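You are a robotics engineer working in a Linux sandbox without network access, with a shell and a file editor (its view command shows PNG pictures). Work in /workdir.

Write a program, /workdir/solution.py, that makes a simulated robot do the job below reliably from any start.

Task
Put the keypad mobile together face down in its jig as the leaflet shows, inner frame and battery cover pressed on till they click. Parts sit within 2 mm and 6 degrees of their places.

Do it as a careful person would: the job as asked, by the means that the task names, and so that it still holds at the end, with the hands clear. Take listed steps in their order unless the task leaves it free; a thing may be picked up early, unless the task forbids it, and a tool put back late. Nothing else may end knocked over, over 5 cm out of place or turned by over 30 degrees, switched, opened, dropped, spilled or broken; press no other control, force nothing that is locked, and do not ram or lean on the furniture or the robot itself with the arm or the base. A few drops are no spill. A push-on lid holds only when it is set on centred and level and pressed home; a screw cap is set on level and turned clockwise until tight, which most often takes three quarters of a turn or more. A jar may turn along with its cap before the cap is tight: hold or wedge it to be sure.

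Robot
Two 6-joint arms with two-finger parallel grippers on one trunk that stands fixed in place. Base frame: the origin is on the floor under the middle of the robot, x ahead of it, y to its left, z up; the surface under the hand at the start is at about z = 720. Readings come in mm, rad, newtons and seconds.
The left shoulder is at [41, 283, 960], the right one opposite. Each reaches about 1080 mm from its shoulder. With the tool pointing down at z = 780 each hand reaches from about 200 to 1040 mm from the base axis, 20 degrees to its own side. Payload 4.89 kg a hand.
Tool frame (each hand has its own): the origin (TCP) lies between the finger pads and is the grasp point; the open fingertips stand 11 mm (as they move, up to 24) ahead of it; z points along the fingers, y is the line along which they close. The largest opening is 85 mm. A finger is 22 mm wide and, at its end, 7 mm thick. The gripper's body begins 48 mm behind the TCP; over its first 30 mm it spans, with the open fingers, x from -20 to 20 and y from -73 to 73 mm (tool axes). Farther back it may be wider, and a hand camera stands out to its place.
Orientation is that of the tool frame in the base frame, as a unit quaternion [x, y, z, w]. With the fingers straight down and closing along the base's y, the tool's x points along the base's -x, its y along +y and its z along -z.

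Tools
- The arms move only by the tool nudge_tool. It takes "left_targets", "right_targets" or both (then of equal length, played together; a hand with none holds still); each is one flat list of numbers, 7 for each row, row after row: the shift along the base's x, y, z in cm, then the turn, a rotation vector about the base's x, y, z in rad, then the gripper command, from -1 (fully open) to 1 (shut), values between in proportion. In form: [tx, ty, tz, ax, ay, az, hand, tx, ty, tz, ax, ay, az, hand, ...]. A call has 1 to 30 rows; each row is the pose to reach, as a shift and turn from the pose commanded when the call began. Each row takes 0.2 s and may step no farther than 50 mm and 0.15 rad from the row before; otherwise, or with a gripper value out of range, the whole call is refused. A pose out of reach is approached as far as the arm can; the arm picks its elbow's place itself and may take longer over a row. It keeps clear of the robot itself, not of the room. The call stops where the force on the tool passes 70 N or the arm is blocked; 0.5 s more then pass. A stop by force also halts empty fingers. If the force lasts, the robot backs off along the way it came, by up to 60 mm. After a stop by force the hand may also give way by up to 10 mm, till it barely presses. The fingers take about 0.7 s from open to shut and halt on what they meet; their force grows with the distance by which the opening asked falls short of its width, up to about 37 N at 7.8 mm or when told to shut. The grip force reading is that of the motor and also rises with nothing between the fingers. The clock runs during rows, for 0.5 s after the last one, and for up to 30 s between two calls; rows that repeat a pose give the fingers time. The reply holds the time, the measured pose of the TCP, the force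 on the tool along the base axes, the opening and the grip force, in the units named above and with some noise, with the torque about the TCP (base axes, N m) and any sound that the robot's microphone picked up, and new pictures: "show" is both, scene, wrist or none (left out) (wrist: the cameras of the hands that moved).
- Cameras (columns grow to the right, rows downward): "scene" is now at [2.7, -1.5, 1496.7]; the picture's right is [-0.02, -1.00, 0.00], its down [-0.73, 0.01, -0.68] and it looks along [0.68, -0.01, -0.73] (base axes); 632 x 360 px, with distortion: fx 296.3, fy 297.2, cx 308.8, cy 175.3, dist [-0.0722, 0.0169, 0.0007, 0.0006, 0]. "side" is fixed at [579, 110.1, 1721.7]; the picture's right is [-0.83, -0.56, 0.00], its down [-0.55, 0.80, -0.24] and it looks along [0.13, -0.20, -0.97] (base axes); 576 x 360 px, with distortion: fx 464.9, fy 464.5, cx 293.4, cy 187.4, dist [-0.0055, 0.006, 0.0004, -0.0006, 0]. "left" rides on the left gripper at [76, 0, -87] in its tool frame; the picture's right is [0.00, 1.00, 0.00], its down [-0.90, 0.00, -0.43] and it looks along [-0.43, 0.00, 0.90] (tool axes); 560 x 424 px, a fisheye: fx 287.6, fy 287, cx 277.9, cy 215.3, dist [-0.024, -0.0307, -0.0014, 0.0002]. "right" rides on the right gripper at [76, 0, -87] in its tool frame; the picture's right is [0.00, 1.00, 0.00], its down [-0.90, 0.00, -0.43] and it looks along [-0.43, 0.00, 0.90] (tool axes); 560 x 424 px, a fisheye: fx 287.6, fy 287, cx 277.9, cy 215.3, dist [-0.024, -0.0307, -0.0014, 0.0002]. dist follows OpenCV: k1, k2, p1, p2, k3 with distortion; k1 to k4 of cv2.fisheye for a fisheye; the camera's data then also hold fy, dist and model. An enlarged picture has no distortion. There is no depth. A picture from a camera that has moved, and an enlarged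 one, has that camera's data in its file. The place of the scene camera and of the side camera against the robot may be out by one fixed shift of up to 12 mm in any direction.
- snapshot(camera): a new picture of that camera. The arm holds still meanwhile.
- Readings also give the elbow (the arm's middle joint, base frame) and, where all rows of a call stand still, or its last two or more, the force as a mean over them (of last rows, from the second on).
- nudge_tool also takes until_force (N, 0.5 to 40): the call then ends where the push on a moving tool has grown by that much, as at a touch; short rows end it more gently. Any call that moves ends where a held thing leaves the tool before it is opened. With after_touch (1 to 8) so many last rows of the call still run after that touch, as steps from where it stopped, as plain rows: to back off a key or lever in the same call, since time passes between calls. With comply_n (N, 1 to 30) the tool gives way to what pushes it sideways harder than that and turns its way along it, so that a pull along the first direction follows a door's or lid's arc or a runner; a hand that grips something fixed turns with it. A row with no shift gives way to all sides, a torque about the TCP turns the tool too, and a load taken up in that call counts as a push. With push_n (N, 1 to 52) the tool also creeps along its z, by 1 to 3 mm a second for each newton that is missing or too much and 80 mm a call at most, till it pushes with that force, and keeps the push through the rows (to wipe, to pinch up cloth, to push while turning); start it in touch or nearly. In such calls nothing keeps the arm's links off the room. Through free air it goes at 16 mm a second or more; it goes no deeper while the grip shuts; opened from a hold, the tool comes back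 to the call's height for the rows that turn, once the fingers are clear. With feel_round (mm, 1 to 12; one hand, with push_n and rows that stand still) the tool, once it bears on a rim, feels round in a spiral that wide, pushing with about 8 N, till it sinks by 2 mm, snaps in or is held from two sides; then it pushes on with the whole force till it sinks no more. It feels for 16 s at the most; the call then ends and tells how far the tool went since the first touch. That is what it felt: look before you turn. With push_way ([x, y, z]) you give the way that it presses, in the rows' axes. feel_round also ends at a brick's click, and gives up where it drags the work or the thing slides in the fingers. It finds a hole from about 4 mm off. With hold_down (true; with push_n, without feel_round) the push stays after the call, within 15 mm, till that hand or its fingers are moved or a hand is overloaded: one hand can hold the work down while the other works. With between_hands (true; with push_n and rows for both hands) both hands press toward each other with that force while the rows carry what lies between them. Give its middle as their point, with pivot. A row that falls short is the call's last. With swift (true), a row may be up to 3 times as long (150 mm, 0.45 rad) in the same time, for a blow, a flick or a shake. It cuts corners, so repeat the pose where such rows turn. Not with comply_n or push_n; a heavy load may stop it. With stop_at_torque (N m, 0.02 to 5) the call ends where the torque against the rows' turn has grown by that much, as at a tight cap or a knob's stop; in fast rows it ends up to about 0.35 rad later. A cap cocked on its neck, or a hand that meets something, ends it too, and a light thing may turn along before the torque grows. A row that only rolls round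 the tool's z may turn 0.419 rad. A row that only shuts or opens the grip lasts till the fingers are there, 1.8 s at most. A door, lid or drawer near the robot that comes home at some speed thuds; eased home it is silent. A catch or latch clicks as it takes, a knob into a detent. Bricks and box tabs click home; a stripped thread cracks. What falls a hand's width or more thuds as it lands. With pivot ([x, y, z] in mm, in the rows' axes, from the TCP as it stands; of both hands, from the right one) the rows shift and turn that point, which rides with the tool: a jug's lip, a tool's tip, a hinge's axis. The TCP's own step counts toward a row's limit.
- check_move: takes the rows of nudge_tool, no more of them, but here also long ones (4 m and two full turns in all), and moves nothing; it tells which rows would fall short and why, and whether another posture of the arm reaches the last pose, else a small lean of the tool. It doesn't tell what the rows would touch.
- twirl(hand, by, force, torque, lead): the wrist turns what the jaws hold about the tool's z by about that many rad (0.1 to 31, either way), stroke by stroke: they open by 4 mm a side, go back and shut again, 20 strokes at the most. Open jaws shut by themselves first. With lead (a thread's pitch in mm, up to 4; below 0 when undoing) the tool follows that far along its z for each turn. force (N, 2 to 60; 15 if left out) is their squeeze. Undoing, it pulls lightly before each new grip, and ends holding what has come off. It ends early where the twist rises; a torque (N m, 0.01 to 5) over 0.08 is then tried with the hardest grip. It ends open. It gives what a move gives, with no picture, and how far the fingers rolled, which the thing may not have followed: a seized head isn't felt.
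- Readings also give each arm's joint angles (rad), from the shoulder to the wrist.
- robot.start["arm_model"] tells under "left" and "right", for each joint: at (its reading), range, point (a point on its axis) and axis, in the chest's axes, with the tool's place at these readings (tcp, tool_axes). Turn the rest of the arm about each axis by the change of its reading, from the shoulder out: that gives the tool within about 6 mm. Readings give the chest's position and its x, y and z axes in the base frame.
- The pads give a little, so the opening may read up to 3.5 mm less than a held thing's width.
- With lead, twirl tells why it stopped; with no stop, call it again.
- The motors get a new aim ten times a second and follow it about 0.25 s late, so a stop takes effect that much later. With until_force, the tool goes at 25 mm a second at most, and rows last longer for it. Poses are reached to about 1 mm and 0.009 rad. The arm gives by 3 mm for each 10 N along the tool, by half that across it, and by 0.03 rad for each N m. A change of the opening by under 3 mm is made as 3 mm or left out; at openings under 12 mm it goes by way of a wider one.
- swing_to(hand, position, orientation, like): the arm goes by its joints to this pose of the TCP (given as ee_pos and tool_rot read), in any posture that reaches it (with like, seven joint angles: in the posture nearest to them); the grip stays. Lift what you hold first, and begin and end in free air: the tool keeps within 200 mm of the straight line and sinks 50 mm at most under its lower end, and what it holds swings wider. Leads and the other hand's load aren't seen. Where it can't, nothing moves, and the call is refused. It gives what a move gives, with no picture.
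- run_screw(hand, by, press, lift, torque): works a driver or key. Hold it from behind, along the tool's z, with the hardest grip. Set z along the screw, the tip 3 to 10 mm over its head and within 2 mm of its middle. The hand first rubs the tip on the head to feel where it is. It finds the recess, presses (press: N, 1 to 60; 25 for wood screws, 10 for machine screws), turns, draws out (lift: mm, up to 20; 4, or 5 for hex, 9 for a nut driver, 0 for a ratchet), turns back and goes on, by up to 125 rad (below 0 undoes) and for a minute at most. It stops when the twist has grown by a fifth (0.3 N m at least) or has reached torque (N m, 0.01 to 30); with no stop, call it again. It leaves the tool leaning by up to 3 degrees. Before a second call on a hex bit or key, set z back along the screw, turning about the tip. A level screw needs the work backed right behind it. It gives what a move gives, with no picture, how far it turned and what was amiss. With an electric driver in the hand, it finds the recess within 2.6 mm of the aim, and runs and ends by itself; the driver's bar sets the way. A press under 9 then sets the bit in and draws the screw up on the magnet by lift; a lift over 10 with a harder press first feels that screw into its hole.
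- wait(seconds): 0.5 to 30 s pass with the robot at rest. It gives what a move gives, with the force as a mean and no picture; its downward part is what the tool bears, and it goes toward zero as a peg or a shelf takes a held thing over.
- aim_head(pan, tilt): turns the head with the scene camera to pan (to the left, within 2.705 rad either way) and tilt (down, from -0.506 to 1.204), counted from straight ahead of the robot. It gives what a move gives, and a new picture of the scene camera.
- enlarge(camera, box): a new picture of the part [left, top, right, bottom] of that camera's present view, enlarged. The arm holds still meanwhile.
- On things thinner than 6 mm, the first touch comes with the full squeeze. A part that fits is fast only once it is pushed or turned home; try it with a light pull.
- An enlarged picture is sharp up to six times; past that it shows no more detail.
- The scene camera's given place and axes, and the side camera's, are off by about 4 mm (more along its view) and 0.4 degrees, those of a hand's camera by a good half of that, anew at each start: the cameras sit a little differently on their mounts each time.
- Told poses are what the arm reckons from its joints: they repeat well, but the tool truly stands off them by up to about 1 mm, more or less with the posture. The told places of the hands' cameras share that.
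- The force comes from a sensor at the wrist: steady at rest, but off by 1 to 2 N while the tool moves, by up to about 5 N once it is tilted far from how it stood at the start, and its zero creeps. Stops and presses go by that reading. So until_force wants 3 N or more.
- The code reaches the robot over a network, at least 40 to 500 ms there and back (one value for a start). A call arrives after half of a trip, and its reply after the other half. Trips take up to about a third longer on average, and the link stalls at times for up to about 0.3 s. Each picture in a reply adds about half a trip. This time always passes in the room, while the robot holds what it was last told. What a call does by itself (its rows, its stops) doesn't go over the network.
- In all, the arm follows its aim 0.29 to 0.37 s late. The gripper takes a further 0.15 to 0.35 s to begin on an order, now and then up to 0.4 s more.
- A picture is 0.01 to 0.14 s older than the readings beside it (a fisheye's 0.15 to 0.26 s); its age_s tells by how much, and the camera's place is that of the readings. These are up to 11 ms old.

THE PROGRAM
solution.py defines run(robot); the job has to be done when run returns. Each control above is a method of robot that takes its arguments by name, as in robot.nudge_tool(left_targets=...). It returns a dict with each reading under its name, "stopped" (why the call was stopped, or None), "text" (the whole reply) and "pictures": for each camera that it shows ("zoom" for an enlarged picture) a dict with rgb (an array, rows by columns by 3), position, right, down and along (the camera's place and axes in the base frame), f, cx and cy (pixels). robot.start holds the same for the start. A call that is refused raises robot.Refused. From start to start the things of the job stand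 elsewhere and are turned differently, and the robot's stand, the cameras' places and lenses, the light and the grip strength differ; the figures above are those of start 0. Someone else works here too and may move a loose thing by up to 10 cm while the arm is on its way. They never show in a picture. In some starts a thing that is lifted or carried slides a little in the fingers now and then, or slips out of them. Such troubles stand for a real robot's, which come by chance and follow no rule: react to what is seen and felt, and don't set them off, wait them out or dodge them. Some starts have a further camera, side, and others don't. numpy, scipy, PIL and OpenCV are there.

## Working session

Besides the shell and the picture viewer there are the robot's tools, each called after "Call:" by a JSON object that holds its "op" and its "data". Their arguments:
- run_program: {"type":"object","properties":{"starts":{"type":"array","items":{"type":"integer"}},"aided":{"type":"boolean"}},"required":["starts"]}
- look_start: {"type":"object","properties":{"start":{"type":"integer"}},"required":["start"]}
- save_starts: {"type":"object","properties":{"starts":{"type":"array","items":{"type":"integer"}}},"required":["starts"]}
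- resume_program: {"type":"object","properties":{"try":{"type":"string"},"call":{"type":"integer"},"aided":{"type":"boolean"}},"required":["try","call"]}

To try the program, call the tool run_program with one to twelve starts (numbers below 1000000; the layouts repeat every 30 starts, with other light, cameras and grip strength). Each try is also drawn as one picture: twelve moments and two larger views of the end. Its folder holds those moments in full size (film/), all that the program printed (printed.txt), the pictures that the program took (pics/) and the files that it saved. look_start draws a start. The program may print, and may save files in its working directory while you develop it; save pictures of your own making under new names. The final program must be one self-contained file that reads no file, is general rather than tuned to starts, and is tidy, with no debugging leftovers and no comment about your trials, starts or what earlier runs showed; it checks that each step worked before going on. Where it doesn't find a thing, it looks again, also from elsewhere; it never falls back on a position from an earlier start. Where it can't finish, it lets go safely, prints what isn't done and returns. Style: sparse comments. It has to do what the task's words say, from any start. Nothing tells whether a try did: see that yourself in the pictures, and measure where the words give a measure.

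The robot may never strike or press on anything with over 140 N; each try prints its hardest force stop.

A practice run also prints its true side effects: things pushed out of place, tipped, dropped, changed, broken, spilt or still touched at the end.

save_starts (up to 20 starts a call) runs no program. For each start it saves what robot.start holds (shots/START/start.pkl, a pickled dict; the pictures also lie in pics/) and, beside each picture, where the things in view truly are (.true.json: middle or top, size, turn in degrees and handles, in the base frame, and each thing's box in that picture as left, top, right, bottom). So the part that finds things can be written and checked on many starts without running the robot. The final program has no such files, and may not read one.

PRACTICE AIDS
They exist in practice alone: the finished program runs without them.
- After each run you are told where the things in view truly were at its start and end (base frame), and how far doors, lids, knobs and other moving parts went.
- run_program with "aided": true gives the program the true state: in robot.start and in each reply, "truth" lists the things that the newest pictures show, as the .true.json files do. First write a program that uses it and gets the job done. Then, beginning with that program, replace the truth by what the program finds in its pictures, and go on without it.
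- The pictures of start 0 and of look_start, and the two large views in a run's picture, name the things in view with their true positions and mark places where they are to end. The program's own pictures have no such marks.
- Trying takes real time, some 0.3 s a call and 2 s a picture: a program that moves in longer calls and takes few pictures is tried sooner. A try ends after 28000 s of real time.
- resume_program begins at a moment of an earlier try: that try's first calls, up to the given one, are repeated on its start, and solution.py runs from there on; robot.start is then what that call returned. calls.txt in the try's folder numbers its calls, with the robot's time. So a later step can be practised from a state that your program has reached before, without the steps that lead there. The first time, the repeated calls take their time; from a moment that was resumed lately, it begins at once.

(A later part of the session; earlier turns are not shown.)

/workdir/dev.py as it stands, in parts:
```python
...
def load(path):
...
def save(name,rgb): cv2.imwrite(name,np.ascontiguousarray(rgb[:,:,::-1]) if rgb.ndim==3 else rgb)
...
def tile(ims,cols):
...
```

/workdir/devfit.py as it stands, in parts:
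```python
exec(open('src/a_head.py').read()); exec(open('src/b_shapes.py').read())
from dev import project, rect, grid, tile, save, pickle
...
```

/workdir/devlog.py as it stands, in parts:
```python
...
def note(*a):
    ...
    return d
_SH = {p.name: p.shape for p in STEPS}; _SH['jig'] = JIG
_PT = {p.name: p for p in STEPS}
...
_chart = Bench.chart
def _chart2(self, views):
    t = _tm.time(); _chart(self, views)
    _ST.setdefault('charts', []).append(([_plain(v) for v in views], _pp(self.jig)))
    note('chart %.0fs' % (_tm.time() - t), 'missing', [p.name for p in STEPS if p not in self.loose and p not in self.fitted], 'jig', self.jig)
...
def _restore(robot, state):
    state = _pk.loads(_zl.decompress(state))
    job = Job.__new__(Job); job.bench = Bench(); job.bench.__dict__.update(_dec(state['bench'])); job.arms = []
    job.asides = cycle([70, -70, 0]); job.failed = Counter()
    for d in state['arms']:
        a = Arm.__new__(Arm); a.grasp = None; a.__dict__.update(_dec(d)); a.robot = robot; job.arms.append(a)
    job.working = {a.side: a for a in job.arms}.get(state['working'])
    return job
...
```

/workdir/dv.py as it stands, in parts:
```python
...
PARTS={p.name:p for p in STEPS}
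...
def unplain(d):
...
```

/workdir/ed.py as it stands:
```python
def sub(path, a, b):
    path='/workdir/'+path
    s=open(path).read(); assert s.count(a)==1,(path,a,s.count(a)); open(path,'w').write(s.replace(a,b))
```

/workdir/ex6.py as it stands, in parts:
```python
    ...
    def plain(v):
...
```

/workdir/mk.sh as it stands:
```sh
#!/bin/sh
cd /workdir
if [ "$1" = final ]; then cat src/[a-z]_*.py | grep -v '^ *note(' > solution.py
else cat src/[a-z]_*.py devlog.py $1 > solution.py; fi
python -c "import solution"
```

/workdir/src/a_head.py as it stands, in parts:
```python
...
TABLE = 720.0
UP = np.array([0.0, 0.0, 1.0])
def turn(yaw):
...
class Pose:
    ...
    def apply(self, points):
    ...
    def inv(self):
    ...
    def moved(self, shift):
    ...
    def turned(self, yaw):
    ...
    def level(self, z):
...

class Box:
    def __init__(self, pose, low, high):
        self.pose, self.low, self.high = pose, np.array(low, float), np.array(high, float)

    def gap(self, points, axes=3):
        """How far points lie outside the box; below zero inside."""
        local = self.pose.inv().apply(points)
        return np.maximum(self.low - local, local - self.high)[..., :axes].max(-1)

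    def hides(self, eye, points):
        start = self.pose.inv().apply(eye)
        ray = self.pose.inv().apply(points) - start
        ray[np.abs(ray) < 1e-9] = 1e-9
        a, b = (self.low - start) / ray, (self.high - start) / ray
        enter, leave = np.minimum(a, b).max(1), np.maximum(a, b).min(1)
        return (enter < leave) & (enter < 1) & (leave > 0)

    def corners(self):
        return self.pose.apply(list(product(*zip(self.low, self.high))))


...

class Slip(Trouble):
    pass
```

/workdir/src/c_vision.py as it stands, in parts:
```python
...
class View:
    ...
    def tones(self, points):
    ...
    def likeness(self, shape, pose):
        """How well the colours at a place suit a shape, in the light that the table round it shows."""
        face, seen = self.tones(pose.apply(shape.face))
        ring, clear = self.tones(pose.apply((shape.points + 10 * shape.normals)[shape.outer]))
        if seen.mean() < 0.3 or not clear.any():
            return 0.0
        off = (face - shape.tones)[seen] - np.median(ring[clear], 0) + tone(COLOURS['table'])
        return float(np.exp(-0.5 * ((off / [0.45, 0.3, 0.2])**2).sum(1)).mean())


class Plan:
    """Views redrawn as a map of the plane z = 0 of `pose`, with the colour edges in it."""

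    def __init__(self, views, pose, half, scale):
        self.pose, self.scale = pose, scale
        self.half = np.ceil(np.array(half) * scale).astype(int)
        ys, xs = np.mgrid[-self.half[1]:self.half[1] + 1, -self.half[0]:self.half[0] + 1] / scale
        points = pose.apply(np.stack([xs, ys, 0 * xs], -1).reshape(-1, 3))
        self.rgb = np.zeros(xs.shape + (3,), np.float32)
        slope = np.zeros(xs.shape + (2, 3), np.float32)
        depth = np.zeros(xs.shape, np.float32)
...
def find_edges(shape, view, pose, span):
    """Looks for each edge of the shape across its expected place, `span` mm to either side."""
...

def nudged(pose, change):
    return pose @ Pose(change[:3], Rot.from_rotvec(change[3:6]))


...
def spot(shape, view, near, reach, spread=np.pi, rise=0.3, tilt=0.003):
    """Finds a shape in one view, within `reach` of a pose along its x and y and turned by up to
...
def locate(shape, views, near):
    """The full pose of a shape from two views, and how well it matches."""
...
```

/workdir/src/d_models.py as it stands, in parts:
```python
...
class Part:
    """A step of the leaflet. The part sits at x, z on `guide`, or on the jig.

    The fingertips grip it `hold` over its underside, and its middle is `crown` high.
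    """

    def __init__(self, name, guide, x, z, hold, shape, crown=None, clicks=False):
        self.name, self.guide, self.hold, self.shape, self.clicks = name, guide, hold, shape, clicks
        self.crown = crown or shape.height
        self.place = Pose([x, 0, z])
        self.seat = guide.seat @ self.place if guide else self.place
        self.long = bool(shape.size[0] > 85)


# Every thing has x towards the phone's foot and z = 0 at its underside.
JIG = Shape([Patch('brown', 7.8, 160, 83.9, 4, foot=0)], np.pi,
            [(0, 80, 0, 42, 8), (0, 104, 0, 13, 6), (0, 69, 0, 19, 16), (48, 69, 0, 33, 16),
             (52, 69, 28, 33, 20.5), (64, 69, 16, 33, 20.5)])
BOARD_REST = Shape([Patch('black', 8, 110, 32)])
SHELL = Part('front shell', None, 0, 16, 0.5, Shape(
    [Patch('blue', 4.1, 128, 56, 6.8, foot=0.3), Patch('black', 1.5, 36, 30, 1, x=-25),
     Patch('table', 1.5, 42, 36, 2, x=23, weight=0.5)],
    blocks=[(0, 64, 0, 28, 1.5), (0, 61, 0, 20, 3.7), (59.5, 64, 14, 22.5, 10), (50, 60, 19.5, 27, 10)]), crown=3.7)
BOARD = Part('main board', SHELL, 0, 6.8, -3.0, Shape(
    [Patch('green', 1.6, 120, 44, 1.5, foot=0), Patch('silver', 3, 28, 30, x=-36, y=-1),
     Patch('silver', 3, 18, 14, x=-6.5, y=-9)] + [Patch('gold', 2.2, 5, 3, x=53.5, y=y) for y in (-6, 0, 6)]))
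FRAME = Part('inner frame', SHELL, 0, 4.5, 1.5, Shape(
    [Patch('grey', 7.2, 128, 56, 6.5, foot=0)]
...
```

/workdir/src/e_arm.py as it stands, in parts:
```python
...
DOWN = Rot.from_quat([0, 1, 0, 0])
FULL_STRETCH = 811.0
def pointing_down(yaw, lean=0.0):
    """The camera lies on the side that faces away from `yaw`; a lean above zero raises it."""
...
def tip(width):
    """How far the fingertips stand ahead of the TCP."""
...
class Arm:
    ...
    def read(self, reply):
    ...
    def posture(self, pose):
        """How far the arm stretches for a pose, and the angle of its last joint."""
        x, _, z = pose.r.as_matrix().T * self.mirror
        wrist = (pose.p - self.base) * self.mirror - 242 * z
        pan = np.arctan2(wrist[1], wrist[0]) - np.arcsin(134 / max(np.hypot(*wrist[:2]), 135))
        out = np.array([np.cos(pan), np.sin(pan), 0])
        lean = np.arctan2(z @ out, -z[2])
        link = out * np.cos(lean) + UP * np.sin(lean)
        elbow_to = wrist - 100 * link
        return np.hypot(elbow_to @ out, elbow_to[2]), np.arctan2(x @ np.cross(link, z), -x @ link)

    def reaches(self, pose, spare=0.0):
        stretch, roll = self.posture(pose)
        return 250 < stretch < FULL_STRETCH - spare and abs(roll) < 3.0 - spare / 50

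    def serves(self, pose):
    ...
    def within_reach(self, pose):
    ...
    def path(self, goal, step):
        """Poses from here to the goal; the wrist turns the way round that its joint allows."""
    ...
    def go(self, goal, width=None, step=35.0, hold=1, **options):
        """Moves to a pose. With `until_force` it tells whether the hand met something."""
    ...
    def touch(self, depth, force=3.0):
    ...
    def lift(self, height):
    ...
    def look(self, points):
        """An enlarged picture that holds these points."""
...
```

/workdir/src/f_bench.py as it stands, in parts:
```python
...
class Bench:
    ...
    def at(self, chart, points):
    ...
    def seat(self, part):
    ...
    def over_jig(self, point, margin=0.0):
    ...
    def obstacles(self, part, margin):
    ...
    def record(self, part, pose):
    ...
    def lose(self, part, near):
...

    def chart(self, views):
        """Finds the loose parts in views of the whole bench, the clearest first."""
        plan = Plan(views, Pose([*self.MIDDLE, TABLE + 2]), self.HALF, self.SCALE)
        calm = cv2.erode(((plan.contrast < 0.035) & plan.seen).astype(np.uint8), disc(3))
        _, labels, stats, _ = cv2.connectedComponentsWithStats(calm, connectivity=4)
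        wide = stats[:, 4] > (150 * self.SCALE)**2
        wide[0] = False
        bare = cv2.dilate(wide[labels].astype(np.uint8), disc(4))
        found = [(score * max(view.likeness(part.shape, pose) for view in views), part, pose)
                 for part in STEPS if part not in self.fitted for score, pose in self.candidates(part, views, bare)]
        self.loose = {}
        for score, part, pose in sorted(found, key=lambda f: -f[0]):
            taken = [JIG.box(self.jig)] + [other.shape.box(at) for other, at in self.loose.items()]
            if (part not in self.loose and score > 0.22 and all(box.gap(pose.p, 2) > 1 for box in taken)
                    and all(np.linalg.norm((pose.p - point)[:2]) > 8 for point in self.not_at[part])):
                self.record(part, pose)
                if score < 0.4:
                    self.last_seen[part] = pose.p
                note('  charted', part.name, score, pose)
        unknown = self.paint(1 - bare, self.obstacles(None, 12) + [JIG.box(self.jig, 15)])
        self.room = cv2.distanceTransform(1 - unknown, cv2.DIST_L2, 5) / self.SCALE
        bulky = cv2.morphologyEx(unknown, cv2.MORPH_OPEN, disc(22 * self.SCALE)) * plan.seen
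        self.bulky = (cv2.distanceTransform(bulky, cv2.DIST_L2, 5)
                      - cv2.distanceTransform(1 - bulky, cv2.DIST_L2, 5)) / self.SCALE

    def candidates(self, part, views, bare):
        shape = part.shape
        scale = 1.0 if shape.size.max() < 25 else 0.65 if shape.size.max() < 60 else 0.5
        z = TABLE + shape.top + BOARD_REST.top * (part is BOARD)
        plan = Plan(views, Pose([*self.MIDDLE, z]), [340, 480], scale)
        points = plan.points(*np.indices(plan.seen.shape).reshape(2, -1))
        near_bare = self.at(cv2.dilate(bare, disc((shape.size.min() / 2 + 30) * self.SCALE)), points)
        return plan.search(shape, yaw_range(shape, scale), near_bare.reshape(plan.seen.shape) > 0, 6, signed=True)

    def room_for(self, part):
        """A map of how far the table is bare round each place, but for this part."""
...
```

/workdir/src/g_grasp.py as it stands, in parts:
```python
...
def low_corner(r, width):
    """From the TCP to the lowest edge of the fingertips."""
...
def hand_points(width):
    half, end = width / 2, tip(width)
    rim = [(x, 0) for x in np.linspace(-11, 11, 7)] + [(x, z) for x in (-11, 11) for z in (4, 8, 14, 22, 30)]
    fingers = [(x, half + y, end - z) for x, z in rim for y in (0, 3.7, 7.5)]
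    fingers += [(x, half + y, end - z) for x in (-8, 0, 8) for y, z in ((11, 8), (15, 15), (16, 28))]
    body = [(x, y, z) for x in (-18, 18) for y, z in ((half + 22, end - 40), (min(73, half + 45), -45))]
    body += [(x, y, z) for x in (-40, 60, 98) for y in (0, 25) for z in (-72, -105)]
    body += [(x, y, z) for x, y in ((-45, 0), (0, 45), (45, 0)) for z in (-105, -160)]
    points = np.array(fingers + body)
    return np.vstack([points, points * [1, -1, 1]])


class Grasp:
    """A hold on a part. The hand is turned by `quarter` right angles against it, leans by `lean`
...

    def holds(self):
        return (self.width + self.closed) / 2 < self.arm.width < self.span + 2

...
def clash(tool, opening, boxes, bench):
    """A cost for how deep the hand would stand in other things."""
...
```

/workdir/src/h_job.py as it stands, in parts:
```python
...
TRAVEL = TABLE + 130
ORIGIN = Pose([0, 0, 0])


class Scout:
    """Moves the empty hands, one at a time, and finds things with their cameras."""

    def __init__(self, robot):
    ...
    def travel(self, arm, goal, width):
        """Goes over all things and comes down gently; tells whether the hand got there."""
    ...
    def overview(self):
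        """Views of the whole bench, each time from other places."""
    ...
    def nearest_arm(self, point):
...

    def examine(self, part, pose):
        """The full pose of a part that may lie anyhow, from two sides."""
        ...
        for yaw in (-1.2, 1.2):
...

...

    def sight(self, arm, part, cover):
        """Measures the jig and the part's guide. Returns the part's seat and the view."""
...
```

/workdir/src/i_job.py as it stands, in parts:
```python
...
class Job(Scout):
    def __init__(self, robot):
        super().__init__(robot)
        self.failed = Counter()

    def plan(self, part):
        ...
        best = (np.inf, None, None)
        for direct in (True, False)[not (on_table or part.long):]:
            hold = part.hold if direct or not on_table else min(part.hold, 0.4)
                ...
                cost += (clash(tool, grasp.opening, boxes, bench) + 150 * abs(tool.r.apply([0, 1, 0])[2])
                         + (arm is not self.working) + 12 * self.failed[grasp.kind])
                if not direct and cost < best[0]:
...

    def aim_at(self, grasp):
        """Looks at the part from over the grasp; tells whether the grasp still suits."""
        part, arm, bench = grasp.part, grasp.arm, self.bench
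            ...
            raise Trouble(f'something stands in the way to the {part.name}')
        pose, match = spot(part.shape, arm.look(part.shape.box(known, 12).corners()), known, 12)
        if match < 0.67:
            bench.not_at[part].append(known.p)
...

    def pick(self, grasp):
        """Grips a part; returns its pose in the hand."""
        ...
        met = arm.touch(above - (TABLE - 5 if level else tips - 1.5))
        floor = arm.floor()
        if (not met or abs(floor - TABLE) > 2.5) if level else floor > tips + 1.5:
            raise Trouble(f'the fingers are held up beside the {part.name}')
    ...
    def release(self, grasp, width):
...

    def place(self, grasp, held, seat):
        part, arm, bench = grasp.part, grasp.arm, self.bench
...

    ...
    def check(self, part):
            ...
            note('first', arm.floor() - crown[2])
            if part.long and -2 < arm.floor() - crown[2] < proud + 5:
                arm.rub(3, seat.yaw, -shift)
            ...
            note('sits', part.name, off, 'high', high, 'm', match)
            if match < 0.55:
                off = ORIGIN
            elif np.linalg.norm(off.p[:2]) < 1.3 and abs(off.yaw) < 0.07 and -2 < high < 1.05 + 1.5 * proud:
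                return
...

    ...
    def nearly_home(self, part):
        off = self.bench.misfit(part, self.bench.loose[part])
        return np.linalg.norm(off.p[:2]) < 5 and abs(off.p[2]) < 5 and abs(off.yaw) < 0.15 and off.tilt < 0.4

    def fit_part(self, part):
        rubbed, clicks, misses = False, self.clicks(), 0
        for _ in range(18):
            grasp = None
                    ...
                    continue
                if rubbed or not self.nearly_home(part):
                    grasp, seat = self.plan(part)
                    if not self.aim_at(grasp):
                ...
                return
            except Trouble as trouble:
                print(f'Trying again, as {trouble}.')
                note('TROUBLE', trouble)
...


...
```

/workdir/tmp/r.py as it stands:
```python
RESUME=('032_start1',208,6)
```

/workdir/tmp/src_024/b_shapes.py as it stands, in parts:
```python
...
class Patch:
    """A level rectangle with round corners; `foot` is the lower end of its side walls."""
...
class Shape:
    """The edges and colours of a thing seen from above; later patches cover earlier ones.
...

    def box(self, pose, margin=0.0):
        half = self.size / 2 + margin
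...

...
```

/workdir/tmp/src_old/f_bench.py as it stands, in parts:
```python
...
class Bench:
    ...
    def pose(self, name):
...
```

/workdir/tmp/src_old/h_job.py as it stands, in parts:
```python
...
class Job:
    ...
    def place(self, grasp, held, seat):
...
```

```bash
cd /workdir && cp -r src tmp/src_042 && python - <<'E'
from ed import sub
# --- head
sub('src/a_head.py',"""class Slip(Trouble):
    pass
""","""class Slip(Trouble):
    pass


class Lost(Trouble):
    pass
""")
# --- shapes
sub('src/b_shapes.py',"""    def box(self, pose, margin=0.0):""","""    def fallen(self, back):
        \"\"\"The thing on its back and, where it is small enough to stay so, on its sides.\"\"\"
        body, (length, width) = self.patches[0], self.size
        shapes = [Shape([Patch(back or body.colour, self.top, length, width, body.r, foot=0)], min(self.period, np.pi))]
        return shapes + [Shape([Patch(body.colour, high, self.top, wide, foot=0)], np.pi)
                         for high, wide in sorted({(length, width), (width, length)}) if high < 21]

    def box(self, pose, margin=0.0):""")
# --- vision
sub('src/c_vision.py',"""        return float(np.exp(-0.5 * ((off / [0.45, 0.3, 0.2])**2).sum(1)).mean())
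""","""        return float(np.exp(-0.5 * ((off / [0.45, 0.3, 0.2])**2).sum(1)).mean())

    def marks(self, shape, pose):
        \"\"\"How clearly the pattern of a shape's face shows: about one, or zero where the face is plain.\"\"\"
        face, seen = self.tones(pose.apply(shape.face))
        pattern = shape.tones[seen] - shape.tones[seen].sum(0) / max(seen.sum(), 1)
        return float((face[seen] * pattern).sum() / ((pattern**2).sum() + 1e-3))
""")
# --- models
sub('src/d_models.py',"""    The fingertips grip it `hold` over its underside, and its middle is `crown` high.
    \"\"\"

    def __init__(self, name, guide, x, z, hold, shape, crown=None, clicks=False):""","""    The fingertips grip it `hold` over its underside, and its middle is `crown` high.
    `shape` is the one of its `looks` that it was last seen in.
    \"\"\"

    def __init__(self, name, guide, x, z, hold, shape, crown=None, clicks=False, back=None):""")
sub('src/d_models.py',"""        self.long = bool(shape.size[0] > 85)
""","""        self.long = bool(shape.size[0] > 85)
        self.upright, self.looks = shape, [shape] + ([] if self.long else shape.fallen(back))

    @property
    def fallen(self):
        return self.shape is not self.upright

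    @property
    def on_side(self):
        return self.shape.top > self.upright.top

    def tipped(self):
        \"\"\"The upright shape's pose in the shape on its side, with the face towards -x.\"\"\"
        about = turn(np.pi / 2 * (self.shape.top != self.upright.size[0]))
        return Pose([self.upright.top / 2, 0, self.shape.top / 2], Rot.from_rotvec([0, -np.pi / 2, 0]) * about)
""")
# --- arm
sub('src/e_arm.py','''"""How far the arm stretches for a pose, and the angle of its last joint."""''','''"""How far the arm stretches for a pose, the angle of its last joint, and the height of its wrist."""''')
sub('src/e_arm.py',"""        return np.hypot(elbow_to @ out, elbow_to[2]), np.arctan2(x @ np.cross(link, z), -x @ link)
""","""        return (np.hypot(elbow_to @ out, elbow_to[2]), np.arctan2(x @ np.cross(link, z), -x @ link),
                self.base[2] + elbow_to[2])
""")
sub('src/e_arm.py',"""        stretch, roll = self.posture(pose)
        return 250 < stretch < FULL_STRETCH - spare and abs(roll) < 3.0 - spare / 50
""","""        stretch, roll, wrist = self.posture(pose)
        return 250 < stretch < FULL_STRETCH - spare and abs(roll) < 3.0 - spare / 50 and wrist > TABLE + 85
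""")
# --- grasp
sub('src/g_grasp.py',"for z in (-105, -160)]","for z in (-105, -160, -240)]")
sub('src/g_grasp.py',"""    def holds(self):""","""    def bite(self):
        \"\"\"How deep the part's side reaches into the pads if it lies a little off its place.\"\"\"
        shape, along = self.part.shape, turn(self.quarter * np.pi / 2).apply([1, 0, 0])
        flat = np.linspace(-1, 1, 21) * shape.patches[0].core[self.quarter % 2]
        edges = [self.tool(ORIGIN).inv().apply((flat[:, None] + off) * along + shape.top * UP) for off in (-1, 1)]
        return min(np.minimum(10 - abs(edge[:, 0]), tip(self.width) - edge[:, 2]).max() for edge in edges)

    def rolled(self, pose, lean):
        \"\"\"The hand's pose at another lean, with the part turned over on the spot.\"\"\"
        tool, corners = self.tool(pose), self.part.shape.box(pose).corners()
        roll = Rot.from_rotvec((lean - self.lean) * tool.r.apply([0, 1, 0]))
        move = Pose(corners.mean(0) - roll.apply(corners.mean(0)), roll)
        tool = move @ tool
        lowest = min(*move.apply(corners)[:, 2], tool.p[2] + low_corner(tool.r, self.width)[2])
        return tool.moved((pose.p[2] - lowest) * UP)

    def holds(self):""")
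sub('src/h_job.py',"ORIGIN = Pose([0, 0, 0])\n","")
sub('src/a_head.py',"""

class Box:""","""

ORIGIN = Pose([0, 0, 0])


class Box:""")
E
cat dv.py | head -40; cat show.py
```

```text
import pickle, time, glob, sys, os
for _f in sorted(glob.glob('/workdir/src/[a-z]_*.py')): exec(compile(open(_f).read(),_f,'exec'))
from dev import tile, save, load, grid
def note(*a): pass
SHAPES={p.name:p.shape for p in STEPS}; SHAPES['jig']=JIG
PARTS={p.name:p for p in STEPS}
def key(n): return [k for k in SHAPES if n.endswith(k)][-1] if n!='jig' else n
def overlay(shape,view,pose,span=0.3):
    im=view.rgb.copy()
    idx,at,ac,w=find_edges(shape,view,pose,span)
    u=view.project(pose.apply(shape.points[idx])) if len(idx) else []
    for p,a,ww in zip(u,at,w):
        ok=ww>0 and np.linalg.norm(p-a)/view.detail(pose.p)<0.2
        cv2.circle(im,(int(p[0]*8),int(p[1]*8)),12,(0,255,0) if ok else (255,0,255),-1,cv2.LINE_AA,3)
    return im
def per_patch(shape,view,pose,span=0.6):
    """median outward miss (mm) for each patch and side"""
    idx,at,ac,w=find_edges(shape,view,pose,span)
    P=pose.apply(shape.points[idx]); u=view.project(P)
    k=((view.project(P+0.1*pose.r.apply(shape.normals[idx]))-u)*ac).sum(1)*10
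    m=((at-u)*ac).sum(1)/k
    out={}
    for p in np.unique(shape.patch[idx]):
        row=[]
        for n in ((-1,0),(1,0),(0,-1),(0,1)):
            s=(shape.patch[idx]==p)&(shape.normals[idx,:2]@n>0.85)&(w>0.3)&~shape.foot[idx]
            row.append(np.median(m[s]) if s.sum() else np.nan)
        out[p]=np.array(row)
    return out
def unplain(d):
    v=View.__new__(View); v.__dict__.update(d)
    if v.rgb.ndim<3: v.rgb=cv2.imdecode(v.rgb,1)
    P=lambda t: Pose(t[0],Rot.from_quat(t[1]))
    v.told=P(d['told']); v.pose=P(d['pose']); v.covers=[Box(P(a),b,c) for a,b,c in d['covers']]
    return v
import sys
from dv import *
run=sys.argv[1]; ids=[int(a) for a in sys.argv[2:]]
L=pickle.load(open(sorted(glob.glob(f'/workdir/runs/{run}*/log.pkl'),key=len)[0],'rb'))['log']
P=lambda t: Pose(t[0],Rot.from_quat(t[1]))
ims=[]
for i in ids:
    e=L[i]; v=unplain(e['view']); im=overlay(SHAPES[e['name']],v,P(e['pose']))
    cv2.putText(im,'%d %s %s %.2f'%(i,e['who'],e['name'],e['match']),(4,16),0,0.5,(255,255,0),1,cv2.LINE_AA)
    ims.append(im)
save('/workdir/tmp/show.png',tile(ims,3 if len(ims)>4 else 2))
```

```bash
cd /workdir && cat > tmp/m1.py <<'E'
import sys; sys.path.insert(0,'/workdir')
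from dv import *
from collections import defaultdict
P=lambda t: Pose(t[0],Rot.from_quat(t[1]))
M=defaultdict(list); Pl=defaultdict(list)
for f in glob.glob('/workdir/runs/042_*/log.pkl')+glob.glob('/workdir/runs/032_*/log.pkl'):
    for e in pickle.load(open(f,'rb'))['log']:
        if e['who']=='aim_at' and e['match']>0.67 and not PARTS[e['name']].long:
            v=unplain(e['view']); part=PARTS[e['name']]
            M[e['name']].append(v.marks(part.upright,P(e['pose'])))
            Pl[e['name']].append((v.likeness(part.upright,P(e['pose'])),v.likeness(part.looks[1],P(e['pose']))))
for n in M: print(n,len(M[n]),np.round(np.percentile(M[n],[0,10,50,100]),2),np.round(np.percentile(Pl[n],[0,50,100],axis=0).T,2).tolist())
np.set_printoptions(precision=1,suppress=True)
for run,i,name in (('042_start30',101,'ringer'),('042_start15',60,'camera'),('042_start15',52,'camera')):
    e=pickle.load(open(f'/workdir/runs/{run}/log.pkl','rb'))['log'][i]; v=unplain(e['view'])
    for k,s in enumerate(PARTS[name].looks):
        t=time.time(); pose,m=spot(s,v,P(e['near']),*e['args'])
        print(run,k,s.size,s.top,pose.p,round(np.degrees(pose.yaw)),'m %.2f like %.2f  %.1fs'%(m,v.likeness(s,pose),time.time()-t))
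E
python tmp/m1.py
```

```text
earpiece 29 [0.61 0.89 0.93 1.1 ] [[0.09, 0.91, 0.97], [0.09, 0.85, 0.91]]
charging socket 25 [1.25 1.3  1.35 1.46] [[0.6, 0.92, 0.94], [0.42, 0.64, 0.66]]
display 26 [0.29 0.79 1.25 1.48] [[0.54, 0.81, 0.93], [0.45, 0.69, 0.79]]
keypad 30 [0.64 0.76 0.96 1.41] [[0.27, 0.91, 0.98], [0.25, 0.79, 0.87]]
camera 28 [0.69 0.74 0.85 1.15] [[0.64, 0.87, 0.97], [0.3, 0.52, 0.6]]
vibration motor 27 [0.97 1.11 1.18 1.35] [[0.26, 0.49, 0.52], [0.11, 0.13, 0.14]]
torch lamp 27 [-0.01  1.46  1.66  1.99] [[0.29, 0.37, 0.62], [0.05, 0.14, 0.86]]
ringer 23 [1.34 1.38 1.57 1.72] [[0.66, 0.81, 0.87], [0.14, 0.19, 0.26]]
battery 24 [0.67 0.87 1.08 1.28] [[0.64, 0.8, 0.85], [0.01, 0.04, 0.13]]
042_start30 0 [16. 30.] 5.5 [816.4  49.8 719.9] 0 m 0.51 like 0.75  1.6s
042_start30 1 [16. 30.] 5.5 [813.3 -79.5 719.5] 8 m 0.96 like 0.63  1.6s
042_start30 2 [ 5.5 30. ] 16.0 [789.2 -47.8 720. ] -90 m 0.61 like 0.27  1.5s
042_start15 0 [12. 12.] 5.5 [829.5 -10.7 719.8] 0 m 0.46 like 0.30  0.6s
042_start15 1 [12. 12.] 5.5 [707.8 -67.2 720. ] -46 m 0.51 like 0.69  0.6s
042_start15 2 [ 5.5 12. ] 12.0 [708.3 -66.5 719.9] 13 m 0.83 like 0.88  0.7s
042_start15 0 [12. 12.] 5.5 [846.    4.1 720.2] 0 m 0.62 like 0.49  0.6s
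042_start15 1 [12. 12.] 5.5 [933.6  -1.4 720.1] -1 m 0.64 like 0.83  0.6s
042_start15 2 [ 5.5 12. ] 12.0 [826.1 -96.3 720.1] -90 m 0.53 like 0.24  0.7s
```

```bash
cd /workdir && cat > tmp/m2.py <<'E'
import sys; sys.path.insert(0,'/workdir')
from dv import *
P=lambda t: Pose(t[0],Rot.from_quat(t[1]))
ims=[]
for f in glob.glob('/workdir/runs/042_*/log.pkl')+glob.glob('/workdir/runs/032_*/log.pkl'):
    for i,e in enumerate(pickle.load(open(f,'rb'))['log']):
        if e['who']=='aim_at' and e['match']>0.67 and not PARTS[e['name']].long:
            v=unplain(e['view']); part=PARTS[e['name']]; m=v.marks(part.upright,P(e['pose'])); l=v.likeness(part.upright,P(e['pose']))
            if m<0.63 or l<0.2:
                print(f,i,e['name'],round(e['match'],2),round(m,2),round(l,2)); ims.append(cv2.resize(v.rgb,(360,360)))
save('/workdir/tmp/a.png',tile(ims,4))
E
python tmp/m2.py
```

```text
/workdir/runs/042_start16/log.pkl 95 torch lamp 0.69 -0.01 0.62
/workdir/runs/032_start10/log.pkl 26 display 0.94 0.4 0.56
/workdir/runs/032_start4/log.pkl 26 display 0.84 0.29 0.54
/workdir/runs/032_start8/log.pkl 27 earpiece 0.99 0.97 0.09
/workdir/runs/032_start7/log.pkl 14 earpiece 1.0 0.61 0.86
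```

View /workdir/tmp/a.png

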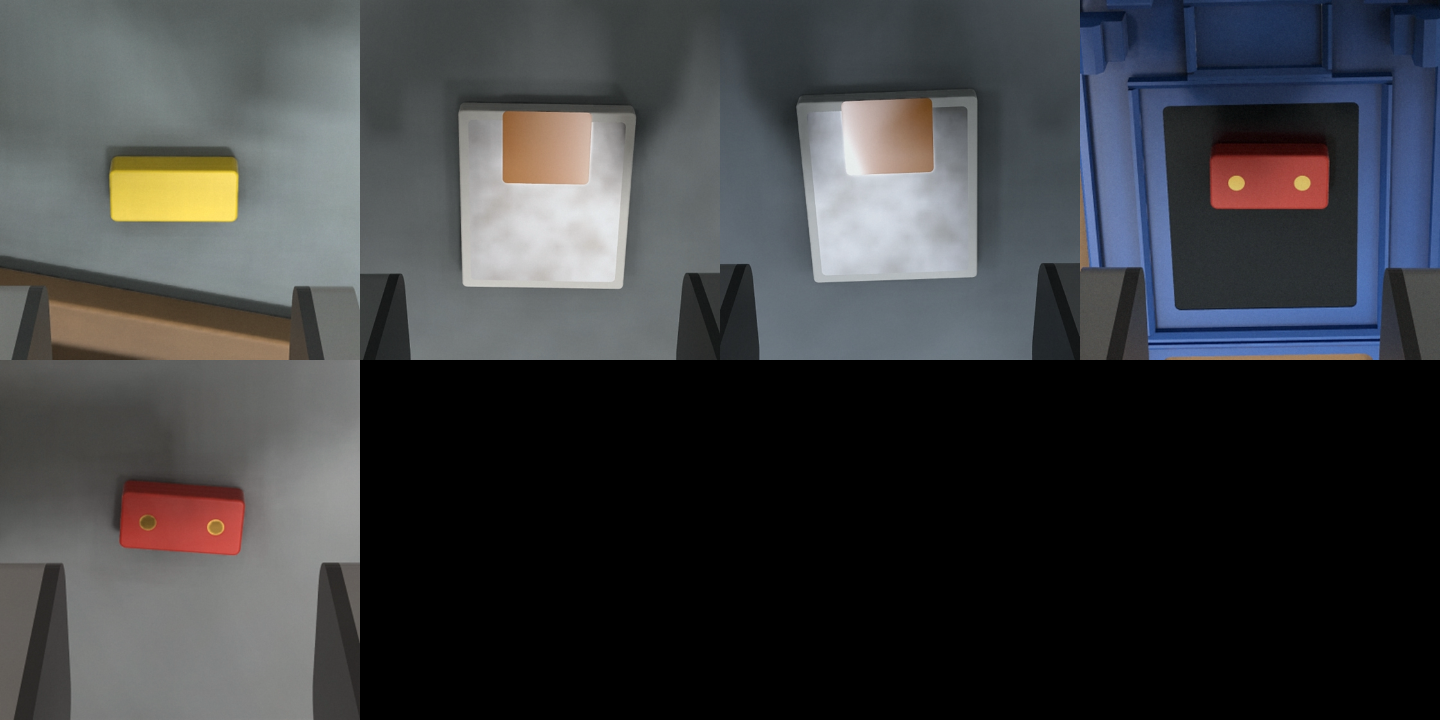

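```bash
cd /workdir && python - <<'E'
from ed import sub
s=open('/workdir/src/c_vision.py').read()
a=s.index("\n    def marks(self"); b=s.index("\n\nclass Plan")
s=s[:a]+s[b:]
s=s.replace('''def nudged(pose, change):''','''def marks(shape, view, pose, span=0.5):
    """The share of the pattern on a shape's face that shows; a plain face has none."""
    index, _, _, weight = find_edges(shape, view, pose, span)
    inner = ~shape.outer[index]
    return weight[inner].sum() / (shape.weights[index][inner].sum() + 1e-6)


def nudged(pose, change):''')
open('/workdir/src/c_vision.py','w').write(s)
E
cat > tmp/m1.py <<'E'
import sys; sys.path.insert(0,'/workdir')
from dv import *
from collections import defaultdict
P=lambda t: Pose(t[0],Rot.from_quat(t[1]))
M=defaultdict(list)
for f in glob.glob('/workdir/runs/042_*/log.pkl')+glob.glob('/workdir/runs/032_*/log.pkl'):
    for e in pickle.load(open(f,'rb'))['log']:
        if e['who'] in ('aim_at','check') and e['match']>0.6 and not PARTS[e['name']].long:
            v=unplain(e['view']); part=PARTS[e['name']]
            M[e['who'],e['name']].append(marks(part.upright,v,P(e['pose'])))
for n in sorted(M): print(n,len(M[n]),np.round(np.sort(M[n])[:4],2),round(np.median(M[n]),2))
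E
python tmp/m1.py
```

```text
('aim_at', 'battery') 25 [0.97 1.   1.   1.  ] 1.0
('aim_at', 'camera') 28 [0.96 1.   1.   1.  ] 1.0
('aim_at', 'charging socket') 25 [1. 1. 1. 1.] 1.0
('aim_at', 'display') 26 [0.57 0.71 0.82 0.82] 0.97
('aim_at', 'earpiece') 29 [1. 1. 1. 1.] 1.0
('aim_at', 'keypad') 30 [0.93 1.   1.   1.  ] 1.0
('aim_at', 'ringer') 23 [1. 1. 1. 1.] 1.0
('aim_at', 'torch lamp') 27 [0.01 1.   1.   1.  ] 1.0
('aim_at', 'vibration motor') 27 [1. 1. 1. 1.] 1.0
('check', 'battery') 18 [0.99 1.   1.   1.  ] 1.0
('check', 'camera') 21 [0.92 1.   1.   1.  ] 1.0
('check', 'charging socket') 22 [1. 1. 1. 1.] 1.0
('check', 'display') 22 [0.92 0.97 0.98 0.98] 1.0
('check', 'earpiece') 22 [1. 1. 1. 1.] 1.0
('check', 'keypad') 28 [0.86 0.89 0.89 0.92] 1.0
('check', 'ringer') 18 [1. 1. 1. 1.] 1.0
('check', 'torch lamp') 21 [0.03 0.93 1.   1.  ] 1.0
('check', 'vibration motor') 22 [0.65 1.   1.   1.  ] 1.0
```

```bash
cd /workdir && python - <<'E'
from ed import sub
sub('src/d_models.py','''    def tipped(self):''','''    def face_up(self, view, pose):
        return self.long or marks(self.upright, view, pose) > 0.3

    def tipped(self):''')
# ---- bench
sub('src/f_bench.py','''    def chart(self, views):
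        """Finds the loose parts in views of the whole bench, the clearest first."""''','''    def chart(self, views, sought=None):
        """Finds the loose parts in views of the whole bench, the clearest first. One that is sought may have fallen over."""''')
sub('src/f_bench.py','''        found = [(score * max(view.likeness(part.shape, pose) for view in views), part, pose)
                 for part in STEPS if part not in self.fitted for score, pose in self.candidates(part, views, bare)]
        self.loose = {}
        for score, part, pose in sorted(found, key=lambda f: -f[0]):''','''        found = [(score * max(view.likeness(shape, pose) for view in views) * (1 if shape is part.upright else 0.7), part, shape, pose)
                 for part in STEPS if part not in self.fitted for shape in (part.looks if part is sought else [part.upright])
                 for score, pose in self.candidates(shape, views, bare)]
        self.loose = {}
        for score, part, shape, pose in sorted(found, key=lambda f: -f[0]):''')
sub('src/f_bench.py','''                self.record(part, pose)
                if score < 0.4:''','''                part.shape = shape
                self.record(part, pose)
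                if score < 0.4 or part is sought:''')
sub('src/f_bench.py','''    def candidates(self, part, views, bare):
        shape = part.shape
''','''    def candidates(self, shape, views, bare):
''')
sub('src/f_bench.py',"BOARD_REST.top * (part is BOARD)\n        plan","BOARD_REST.top * (shape is BOARD.shape)\n        plan")
# ---- scout
s=open('/workdir/src/h_job.py').read()
a=s.index("    def examine(self"); b=s.index("    def sight(self")
s=s[:a]+'''    def examine(self, part, near):
        """Looks at a place from two sides; tells whether the part lies there, in whatever way."""
        arm, views, found = self.nearest_arm(near.p), [], []
        middle = arm.within_reach(Pose([*near.p[:2], TRAVEL - 20], DOWN)).p
        for yaw in (-1.2, 1.2):
            self.travel(arm, Pose(middle, pointing_down(yaw)), 85)
            views.append(arm.look(part.upright.box(near, 25).corners()))
        for shape in part.looks:
            pose, match = locate(shape, views, near)
            if shape is not part.upright:
                match *= min(1, 0.5 + max(view.likeness(shape, pose) for view in views))
            note('examined', part.name, part.looks.index(shape), pose, match, [round(view.likeness(shape, pose), 2) for view in views], [round(marks(part.upright, view, pose), 2) for view in views])
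            if shape is not part.upright:
                found += [(match, shape, pose)] * (match > 0.72)
            elif match > 0.62 and any(part.face_up(view, pose) for view in views):
                found = [(match, shape, pose)]
                break
        if found:
            _, part.shape, pose = max(found, key=lambda f: f[0])
            self.bench.record(part, pose.level(TABLE) if pose.p[2] < TABLE + 1.6 and pose.tilt < 0.1 else pose)
        return bool(found)

    def search(self, part, point):
        """Looks for a part round a point, on the table and on the jig."""
        bench, arm, found, tried = self.bench, self.nearest_arm(point), [], []
        self.travel(arm, Pose([point[0] + 30, point[1], TABLE + 240], pointing_down(0, -0.12 * (point[0] > 850))), 85)
        view = arm.look([[point[0] + a, point[1] + b, TABLE] for a in (-140, 140) for b in (-140, 140)])
        for shape in part.looks:
            found += [spot(shape, view, Pose([*point[:2], TABLE + z]), 120, np.pi, 2.0, 0.03)
                      for z in [0, BOARD_REST.top][:1 + (part is BOARD)]]
            if bench.over_jig(point, 100):
                found += [spot(shape, view, bench.jig.level(z), (90, 50), np.pi, 4.0, 0.1)
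                          for z in (TABLE + JIG.top, bench.seat(part).p[2] + 2)]
        for pose, match in sorted(found, key=lambda f: -f[1]):
            if match > 0.35 and len(tried) < 3 and all(np.linalg.norm(pose.p - other) > 8 for other in tried):
                if self.examine(part, pose):
                    return
                tried.append(pose.p)
        bench.not_at[part].append(point)

    def find(self, part):
        bench = self.bench
        for again in range(8):
            if part in bench.last_seen:
                bench.loose.pop(part, None)
                self.search(part, bench.last_seen.pop(part))
            if part in bench.loose:
                return
            if again in (1, 5):
                bench.lose(part, bench.jig.p)
                bench.not_at[part].clear()
            elif again < 7:
                bench.chart([view for _, view in self.overview()], part)
        raise Lost(f'the {part.name} is not to be seen')

'''+s[b:]
open('/workdir/src/h_job.py','w').write(s)
# ---- job
sub('src/i_job.py',"for direct in (True, False)[not (on_table or part.long):]:","for direct in (True, False)[part.fallen or not (on_table or part.long):]:")
sub('src/i_job.py',"""                         + (arm is not self.working) + 12 * self.failed[grasp.kind])""","""                         + (0 if part.long else 30 * max(3.5 - grasp.bite(), 0))
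                         + (arm is not self.working) + 12 * self.failed[grasp.kind])""")
sub('src/i_job.py','''    def aim_at(self, grasp):
        """Looks at the part from over the grasp; tells whether the grasp still suits."""''','''    def plan_roll(self, part):
        """A grasp that turns a fallen part over where it lies, and the lean to let go at."""
        bench, pose = self.bench, self.bench.loose[part]
        boxes, best = bench.obstacles(part, 2), (100, None, None)
        if pose.p[2] > TABLE + 1.6 or bench.at(bench.room_for(part), pose.p)[0] < part.shape.size.max() / 2 + 25:
            return best[1:]
        for arm, quarter, lean in product(self.arms, [0] if part.on_side else range(4), np.radians([46, 56, 66])):
            length = part.shape.size[quarter % 2]
            grasp = Grasp(part, arm, False, 0.4, quarter, *((0, -5) if part.on_side else (-0.8, 3 - length / 2)), 0)
            tools = grasp.tool(pose), grasp.rolled(pose, lean)
            if all(arm.serves(tool) and arm.reaches(tool.moved(50 * UP), 10) for tool in tools):
                cost = (sum(clash(tool, grasp.opening, boxes, bench) for tool in tools) + 40 * (1.2 - lean)
                        + 10 * (length < part.shape.size.max()) + (arm is not self.working) + 12 * self.failed[grasp.kind])
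                best = min(best, (cost, grasp, lean), key=lambda option: option[0])
        note('plan_roll', best[0], best[1] and (best[1].arm.side, best[1].quarter, np.degrees(best[2])))
        return best[1:]

    def aim_at(self, grasp):
        """Looks at the part from over the grasp; tells whether the grasp still suits."""''')
sub('src/i_job.py','''        pose, match = spot(part.shape, arm.look(part.shape.box(known, 12).corners()), known, 12)
        if match < 0.67:''','''        view = arm.look(part.shape.box(known, 12).corners())
        pose, match = spot(part.shape, view, known, 12)
        if match < 0.67 or not (part.fallen or part.face_up(view, pose)):''')
sub('src/i_job.py','''        floor = arm.floor()
        if (not met''','''        if level and arm.floor() > TABLE + 0.8:
            met = arm.touch(6)
        floor = arm.floor()
        if (not met''')
sub('src/i_job.py','''    def place(self, grasp, held, seat):''','''    def roll(self, grasp, lean):
        """Turns a fallen part over; one on its side first has to show the camera its face."""
        part, arm, bench = grasp.part, grasp.arm, self.bench
        pose = bench.loose[part]
        if part.on_side and not self.faced:
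            view = arm.look(part.shape.box(pose, 5).corners())
            face, match = spot(part.upright, view, pose @ part.tipped(), 1.5, 0, 0.5, 0.05)
            note('face', match, marks(part.upright, view, face))
            if not part.face_up(view, face):
                bench.loose[part], self.faced = pose.turned(np.pi), True
                return
        self.faced = False
        self.pick(grasp)
        height, end = 22 + part.shape.size.max() / 2, grasp.rolled(pose, lean)
        arm.lift(height)
        arm.go(Pose([*end.p[:2], max(arm.aim.p[2], end.p[2] + 10)], end.r), hold=0)
        arm.go(end.moved(6 * UP), step=10)
        arm.touch(9)
        note('rolled', arm.tool.p - end.p)
        self.release(grasp, grasp.opening)

    def place(self, grasp, held, seat):''')
sub('src/i_job.py',"        self.failed = Counter()\n","        self.failed, self.faced = Counter(), False\n")
sub('src/i_job.py',"""            if match < 0.55:
                off = ORIGIN
            elif np.linalg.norm(off.p[:2]) < 1.3 and abs(off.yaw) < 0.07 and -2 < high < 1.05 + 1.5 * proud:""","""            if match < 0.55 or not part.face_up(view, pose):
                off = ORIGIN
            elif np.linalg.norm(off.p[:2]) < 1.3 and abs(off.yaw) < 0.07 and -2.8 < high < 1.05 + 1.5 * proud:""")
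sub('src/i_job.py',"if part.long and -2 < arm.floor()","if part.long and -2.8 < arm.floor()")
sub('src/i_job.py',"        return np.linalg.norm(off.p[:2]) < 5 and abs(off.p[2]) < 5 and abs(off.yaw) < 0.15 and off.tilt < 0.4",
 "        return not part.fallen and np.linalg.norm(off.p[:2]) < 5 and abs(off.p[2]) < 5 and abs(off.yaw) < 0.15 and off.tilt < 0.4")
sub('src/i_job.py',"""                if rubbed or not self.nearly_home(part):
""","""                grasp, lean = self.plan_roll(part) if part.fallen else (None, None)
                if grasp:
                    if self.aim_at(grasp):
                        self.roll(grasp, lean)
                    continue
                if rubbed or not self.nearly_home(part):
""")
sub('src/i_job.py',"for _ in range(18):","for _ in range(24):")
sub('src/i_job.py',"""            except Trouble as trouble:
                print(f'Trying""","""            except Lost:
                raise
            except Trouble as trouble:
                print(f'Trying""")
# ---- dev hooks
sub('devlog.py',"_SH = {p.name: p.shape for p in STEPS}; _SH['jig'] = JIG","_SH = {p.name + ('/%d' % k if k else ''): s for p in STEPS for k, s in enumerate(p.looks)}; _SH['jig'] = JIG")
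sub('devlog.py',"def _chart2(self, views):\n    t = _tm.time(); _chart(self, views)","def _chart2(self, views, *a):\n    t = _tm.time(); _chart(self, views, *a)")
sub('devlog.py',"job.failed = Counter()","job.failed = Counter(); job.faced = False")
sub('dv.py',"SHAPES={p.name:p.shape for p in STEPS}","SHAPES={p.name + ('/%d' % k if k else ''): s for p in STEPS for k, s in enumerate(p.looks)}")
E
./mk.sh; grep -n "== \|-- find" runs/042_start15/notes.txt | head -14; grep -n "== \|-- find" runs/042_start30/notes.txt | head -20 | tail -9;  grep -n "== \|-- find\|TROUBLE" runs/042_start16/notes.txt | tail -12
```

```text
19:[47] == front shell
33:[76] == earpiece
49:[104] == charging socket
65:[132] == display
81:[160] == keypad
97:[189] == main board
113:[222] == inner frame
131:[257] == camera
138:[273] -- find camera
152:[301] -- find camera
205:[393] -- find camera
238:[454] -- find camera
278:[526] -- find camera
306:[579] -- find camera
182:[361] -- find vibration motor
196:[397] -- find vibration motor
221:[452] == torch lamp
237:[479] == ringer
244:[497] -- find ringer
281:[578] -- find ringer
305:[639] -- find ringer
329:[700] -- find ringer
353:[761] -- find ringer
106:[214] TROUBLE the keypad is not where it was
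107:[214] -- find keypad
138:[280] == main board
154:[309] == inner frame
172:[344] == camera
188:[371] == vibration motor
204:[399] == torch lamp
210:[411] TROUBLE the torch lamp slipped out of the fingers
211:[414] -- find torch lamp
235:[454] == ringer
251:[481] == battery
267:[508] == battery cover
```

```bash
cd /workdir && echo "RESUME=('042_start15',301,8)" > tmp/r.py && ./mk.sh tmp/r.py
```

```text
(no output)
```

Call:
{"op": "resume_program", "data": {"try": "042_start15", "call": 301}}

```text
start 15: the program ran to its end; ended at 635 s after 11 calls; force stops 0; side effects: none; picture: runs/043_start15/film.png
truly, at the start (base frame, mm): blue front shell middle [713.0, -133.0, 725.0], turned 69.0 degrees; red earpiece middle [722.0, 221.0, 722.0], turned 90.0 degrees; silver charging socket middle [643.0, -19.0, 722.0], turned -50.0 degrees; white display middle [932.0, 162.0, 722.0], turned 4.0 degrees; grey keypad middle [842.0, 187.0, 723.0], turned 109.0 degrees; green main board middle [924.0, -40.0, 730.0], turned -91.0 degrees; yellow torch lamp middle [637.0, 80.0, 723.0], turned -88.0 degrees; orange ringer middle [936.0, -164.0, 723.0], turned -69.0 degrees; keypad mobile battery middle [890.0, -278.0, 723.0], turned 55.0 degrees; grey inner frame middle [722.0, -278.0, 725.0], turned 6.0 degrees; blue battery cover middle [639.0, 258.0, 724.0], turned 68.0 degrees; brown mailer right front ear middle [637.0, 440.0, 721.0], turned to -0.0 degrees (shut 90.0, open 0.0); brown mailer right inner wall middle [722.0, 367.0, 721.0], turned to 0.0 degrees (shut 90.0, open 0.0); brown mailer right wall top middle [722.0, 399.0, 721.0], turned to 0.0 degrees (shut 90.0, open 0.0); brown mailer right outer wall middle [722.0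, 432.0, 721.0], turned to -0.0 degrees (shut 90.0, open 0.0); return label middle [873.0, 305.0, 795.0], turned -90.0 degrees
truly, at the end (base frame, mm): blue front shell middle [840.0, -30.0, 741.0], turned -90.0 degrees; red earpiece middle [840.0, 24.0, 740.0], turned 90.0 degrees; silver charging socket middle [839.0, -85.0, 740.0], turned -91.0 degrees; white display middle [840.0, -5.0, 740.0], turned -90.0 degrees; grey keypad middle [839.0, -53.0, 740.0], turned -90.0 degrees; green main board middle [840.0, -30.0, 745.0], turned -90.0 degrees; yellow torch lamp middle [637.0, 80.0, 723.0], turned -88.0 degrees; black phone camera middle [708.0, -66.0, 726.0], turned -76.0 degrees; orange ringer middle [936.0, -164.0, 723.0], turned -69.0 degrees; keypad mobile battery middle [890.0, -278.0, 723.0], turned 55.0 degrees; grey inner frame middle [840.0, -30.0, 745.0], turned -90.0 degrees; blue battery cover middle [639.0, 258.0, 724.0], turned 68.0 degrees; main board rest middle [924.0, -40.0, 724.0], turned -91.0 degrees; brown mailer front wall middle [636.0, 560.0, 721.0], turned to 0.0 degrees (shut 90.0, open 0.0); brown mailer right front ear middle [637.0, 440.0, 721.0], turned to -0.0 degrees (shut 90.0, open 0.0); return label middle [873.0, 305.0, 795.0], turned -90.0 degrees
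truly, parts that move: brown mailer right front ear turns from 90 (shut) to 0 (open) degrees: -0 at the start, -0 to -0 on the way, -0 at the end; brown mailer right inner wall turns from 90 (shut) to 0 (open) degrees: 0 at the start, 0 to 0 on the way, 0 at the end; brown mailer right wall top turns from 90 (shut) to 0 (open) degrees: 0 at the start, 0 to 0 on the way, 0 at the end; brown mailer right outer wall turns from 90 (shut) to 0 (open) degrees: -0 at the start, -0 to -0 on the way, -0 at the end; brown mailer right back ear turns from 90 (shut) to 0 (open) degrees: 0 at the start, 0 to 0 on the way, 0 at the end; brown mailer front wall turns from 90 (shut) to 0 (open) degrees: 0 at the start, 0 to 0 on the way, 0 at the end; brown mailer left front ear turns from 90 (shut) to 0 (open) degrees: -0 at the start, -0 to -0 on the way, -0 at the end; brown mailer right lid wing turns from 90 (shut) to 0 (open) degrees: 0 at the start, 0 to 0 on the way, 0 at the end
Traceback (most recent call last):
  File "solution.py", line 1656, in run
    (_resumed if RESUME else _run)(_Robot(robot))
    ~~~~~~~~~~~~~~~~~~~~~~~~~~~~~~^^^^^^^^^^^^^^^
  File "solution.py", line 1651, in _resumed
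    _run(robot)
    ~~~~^^^^^^^
  File "solution.py", line 1546, in run
    job.fit_part(part)
    ~~~~~~~~~~~~^^^^^^
  File "solution.py", line 1623, in _fit_part2
    return _fit_part(self, part)
  File "solution.py", line 1503, in fit_part
    self.find(part)
    ~~~~~~~~~^^^^^^
  File "solution.py", line 1630, in _find2
    return _find(self, part)
  File "solution.py", line 1142, in find
    self.search(part, bench.last_seen.pop(part))
    ~~~~~~~~~~~^^^^^^^^^^^^^^^^^^^^^^^^^^^^^^^^^
  File "solution.py", line 1132, in search
    if self.examine(part, pose):
       ~~~~~~~~~~~~^^^^^^^^^^^^
  File "solution.py", line 1110, in examine
    found += [(match, shape, pose)] * (match > 0.72)
             ~~~~~~~~~~~~~~~~~~~~~~~^~~~~~~~~~~~~~~~
TypeError: can't multiply sequence by non-int of type 'numpy.bool'

real 18s cpu 7s
```

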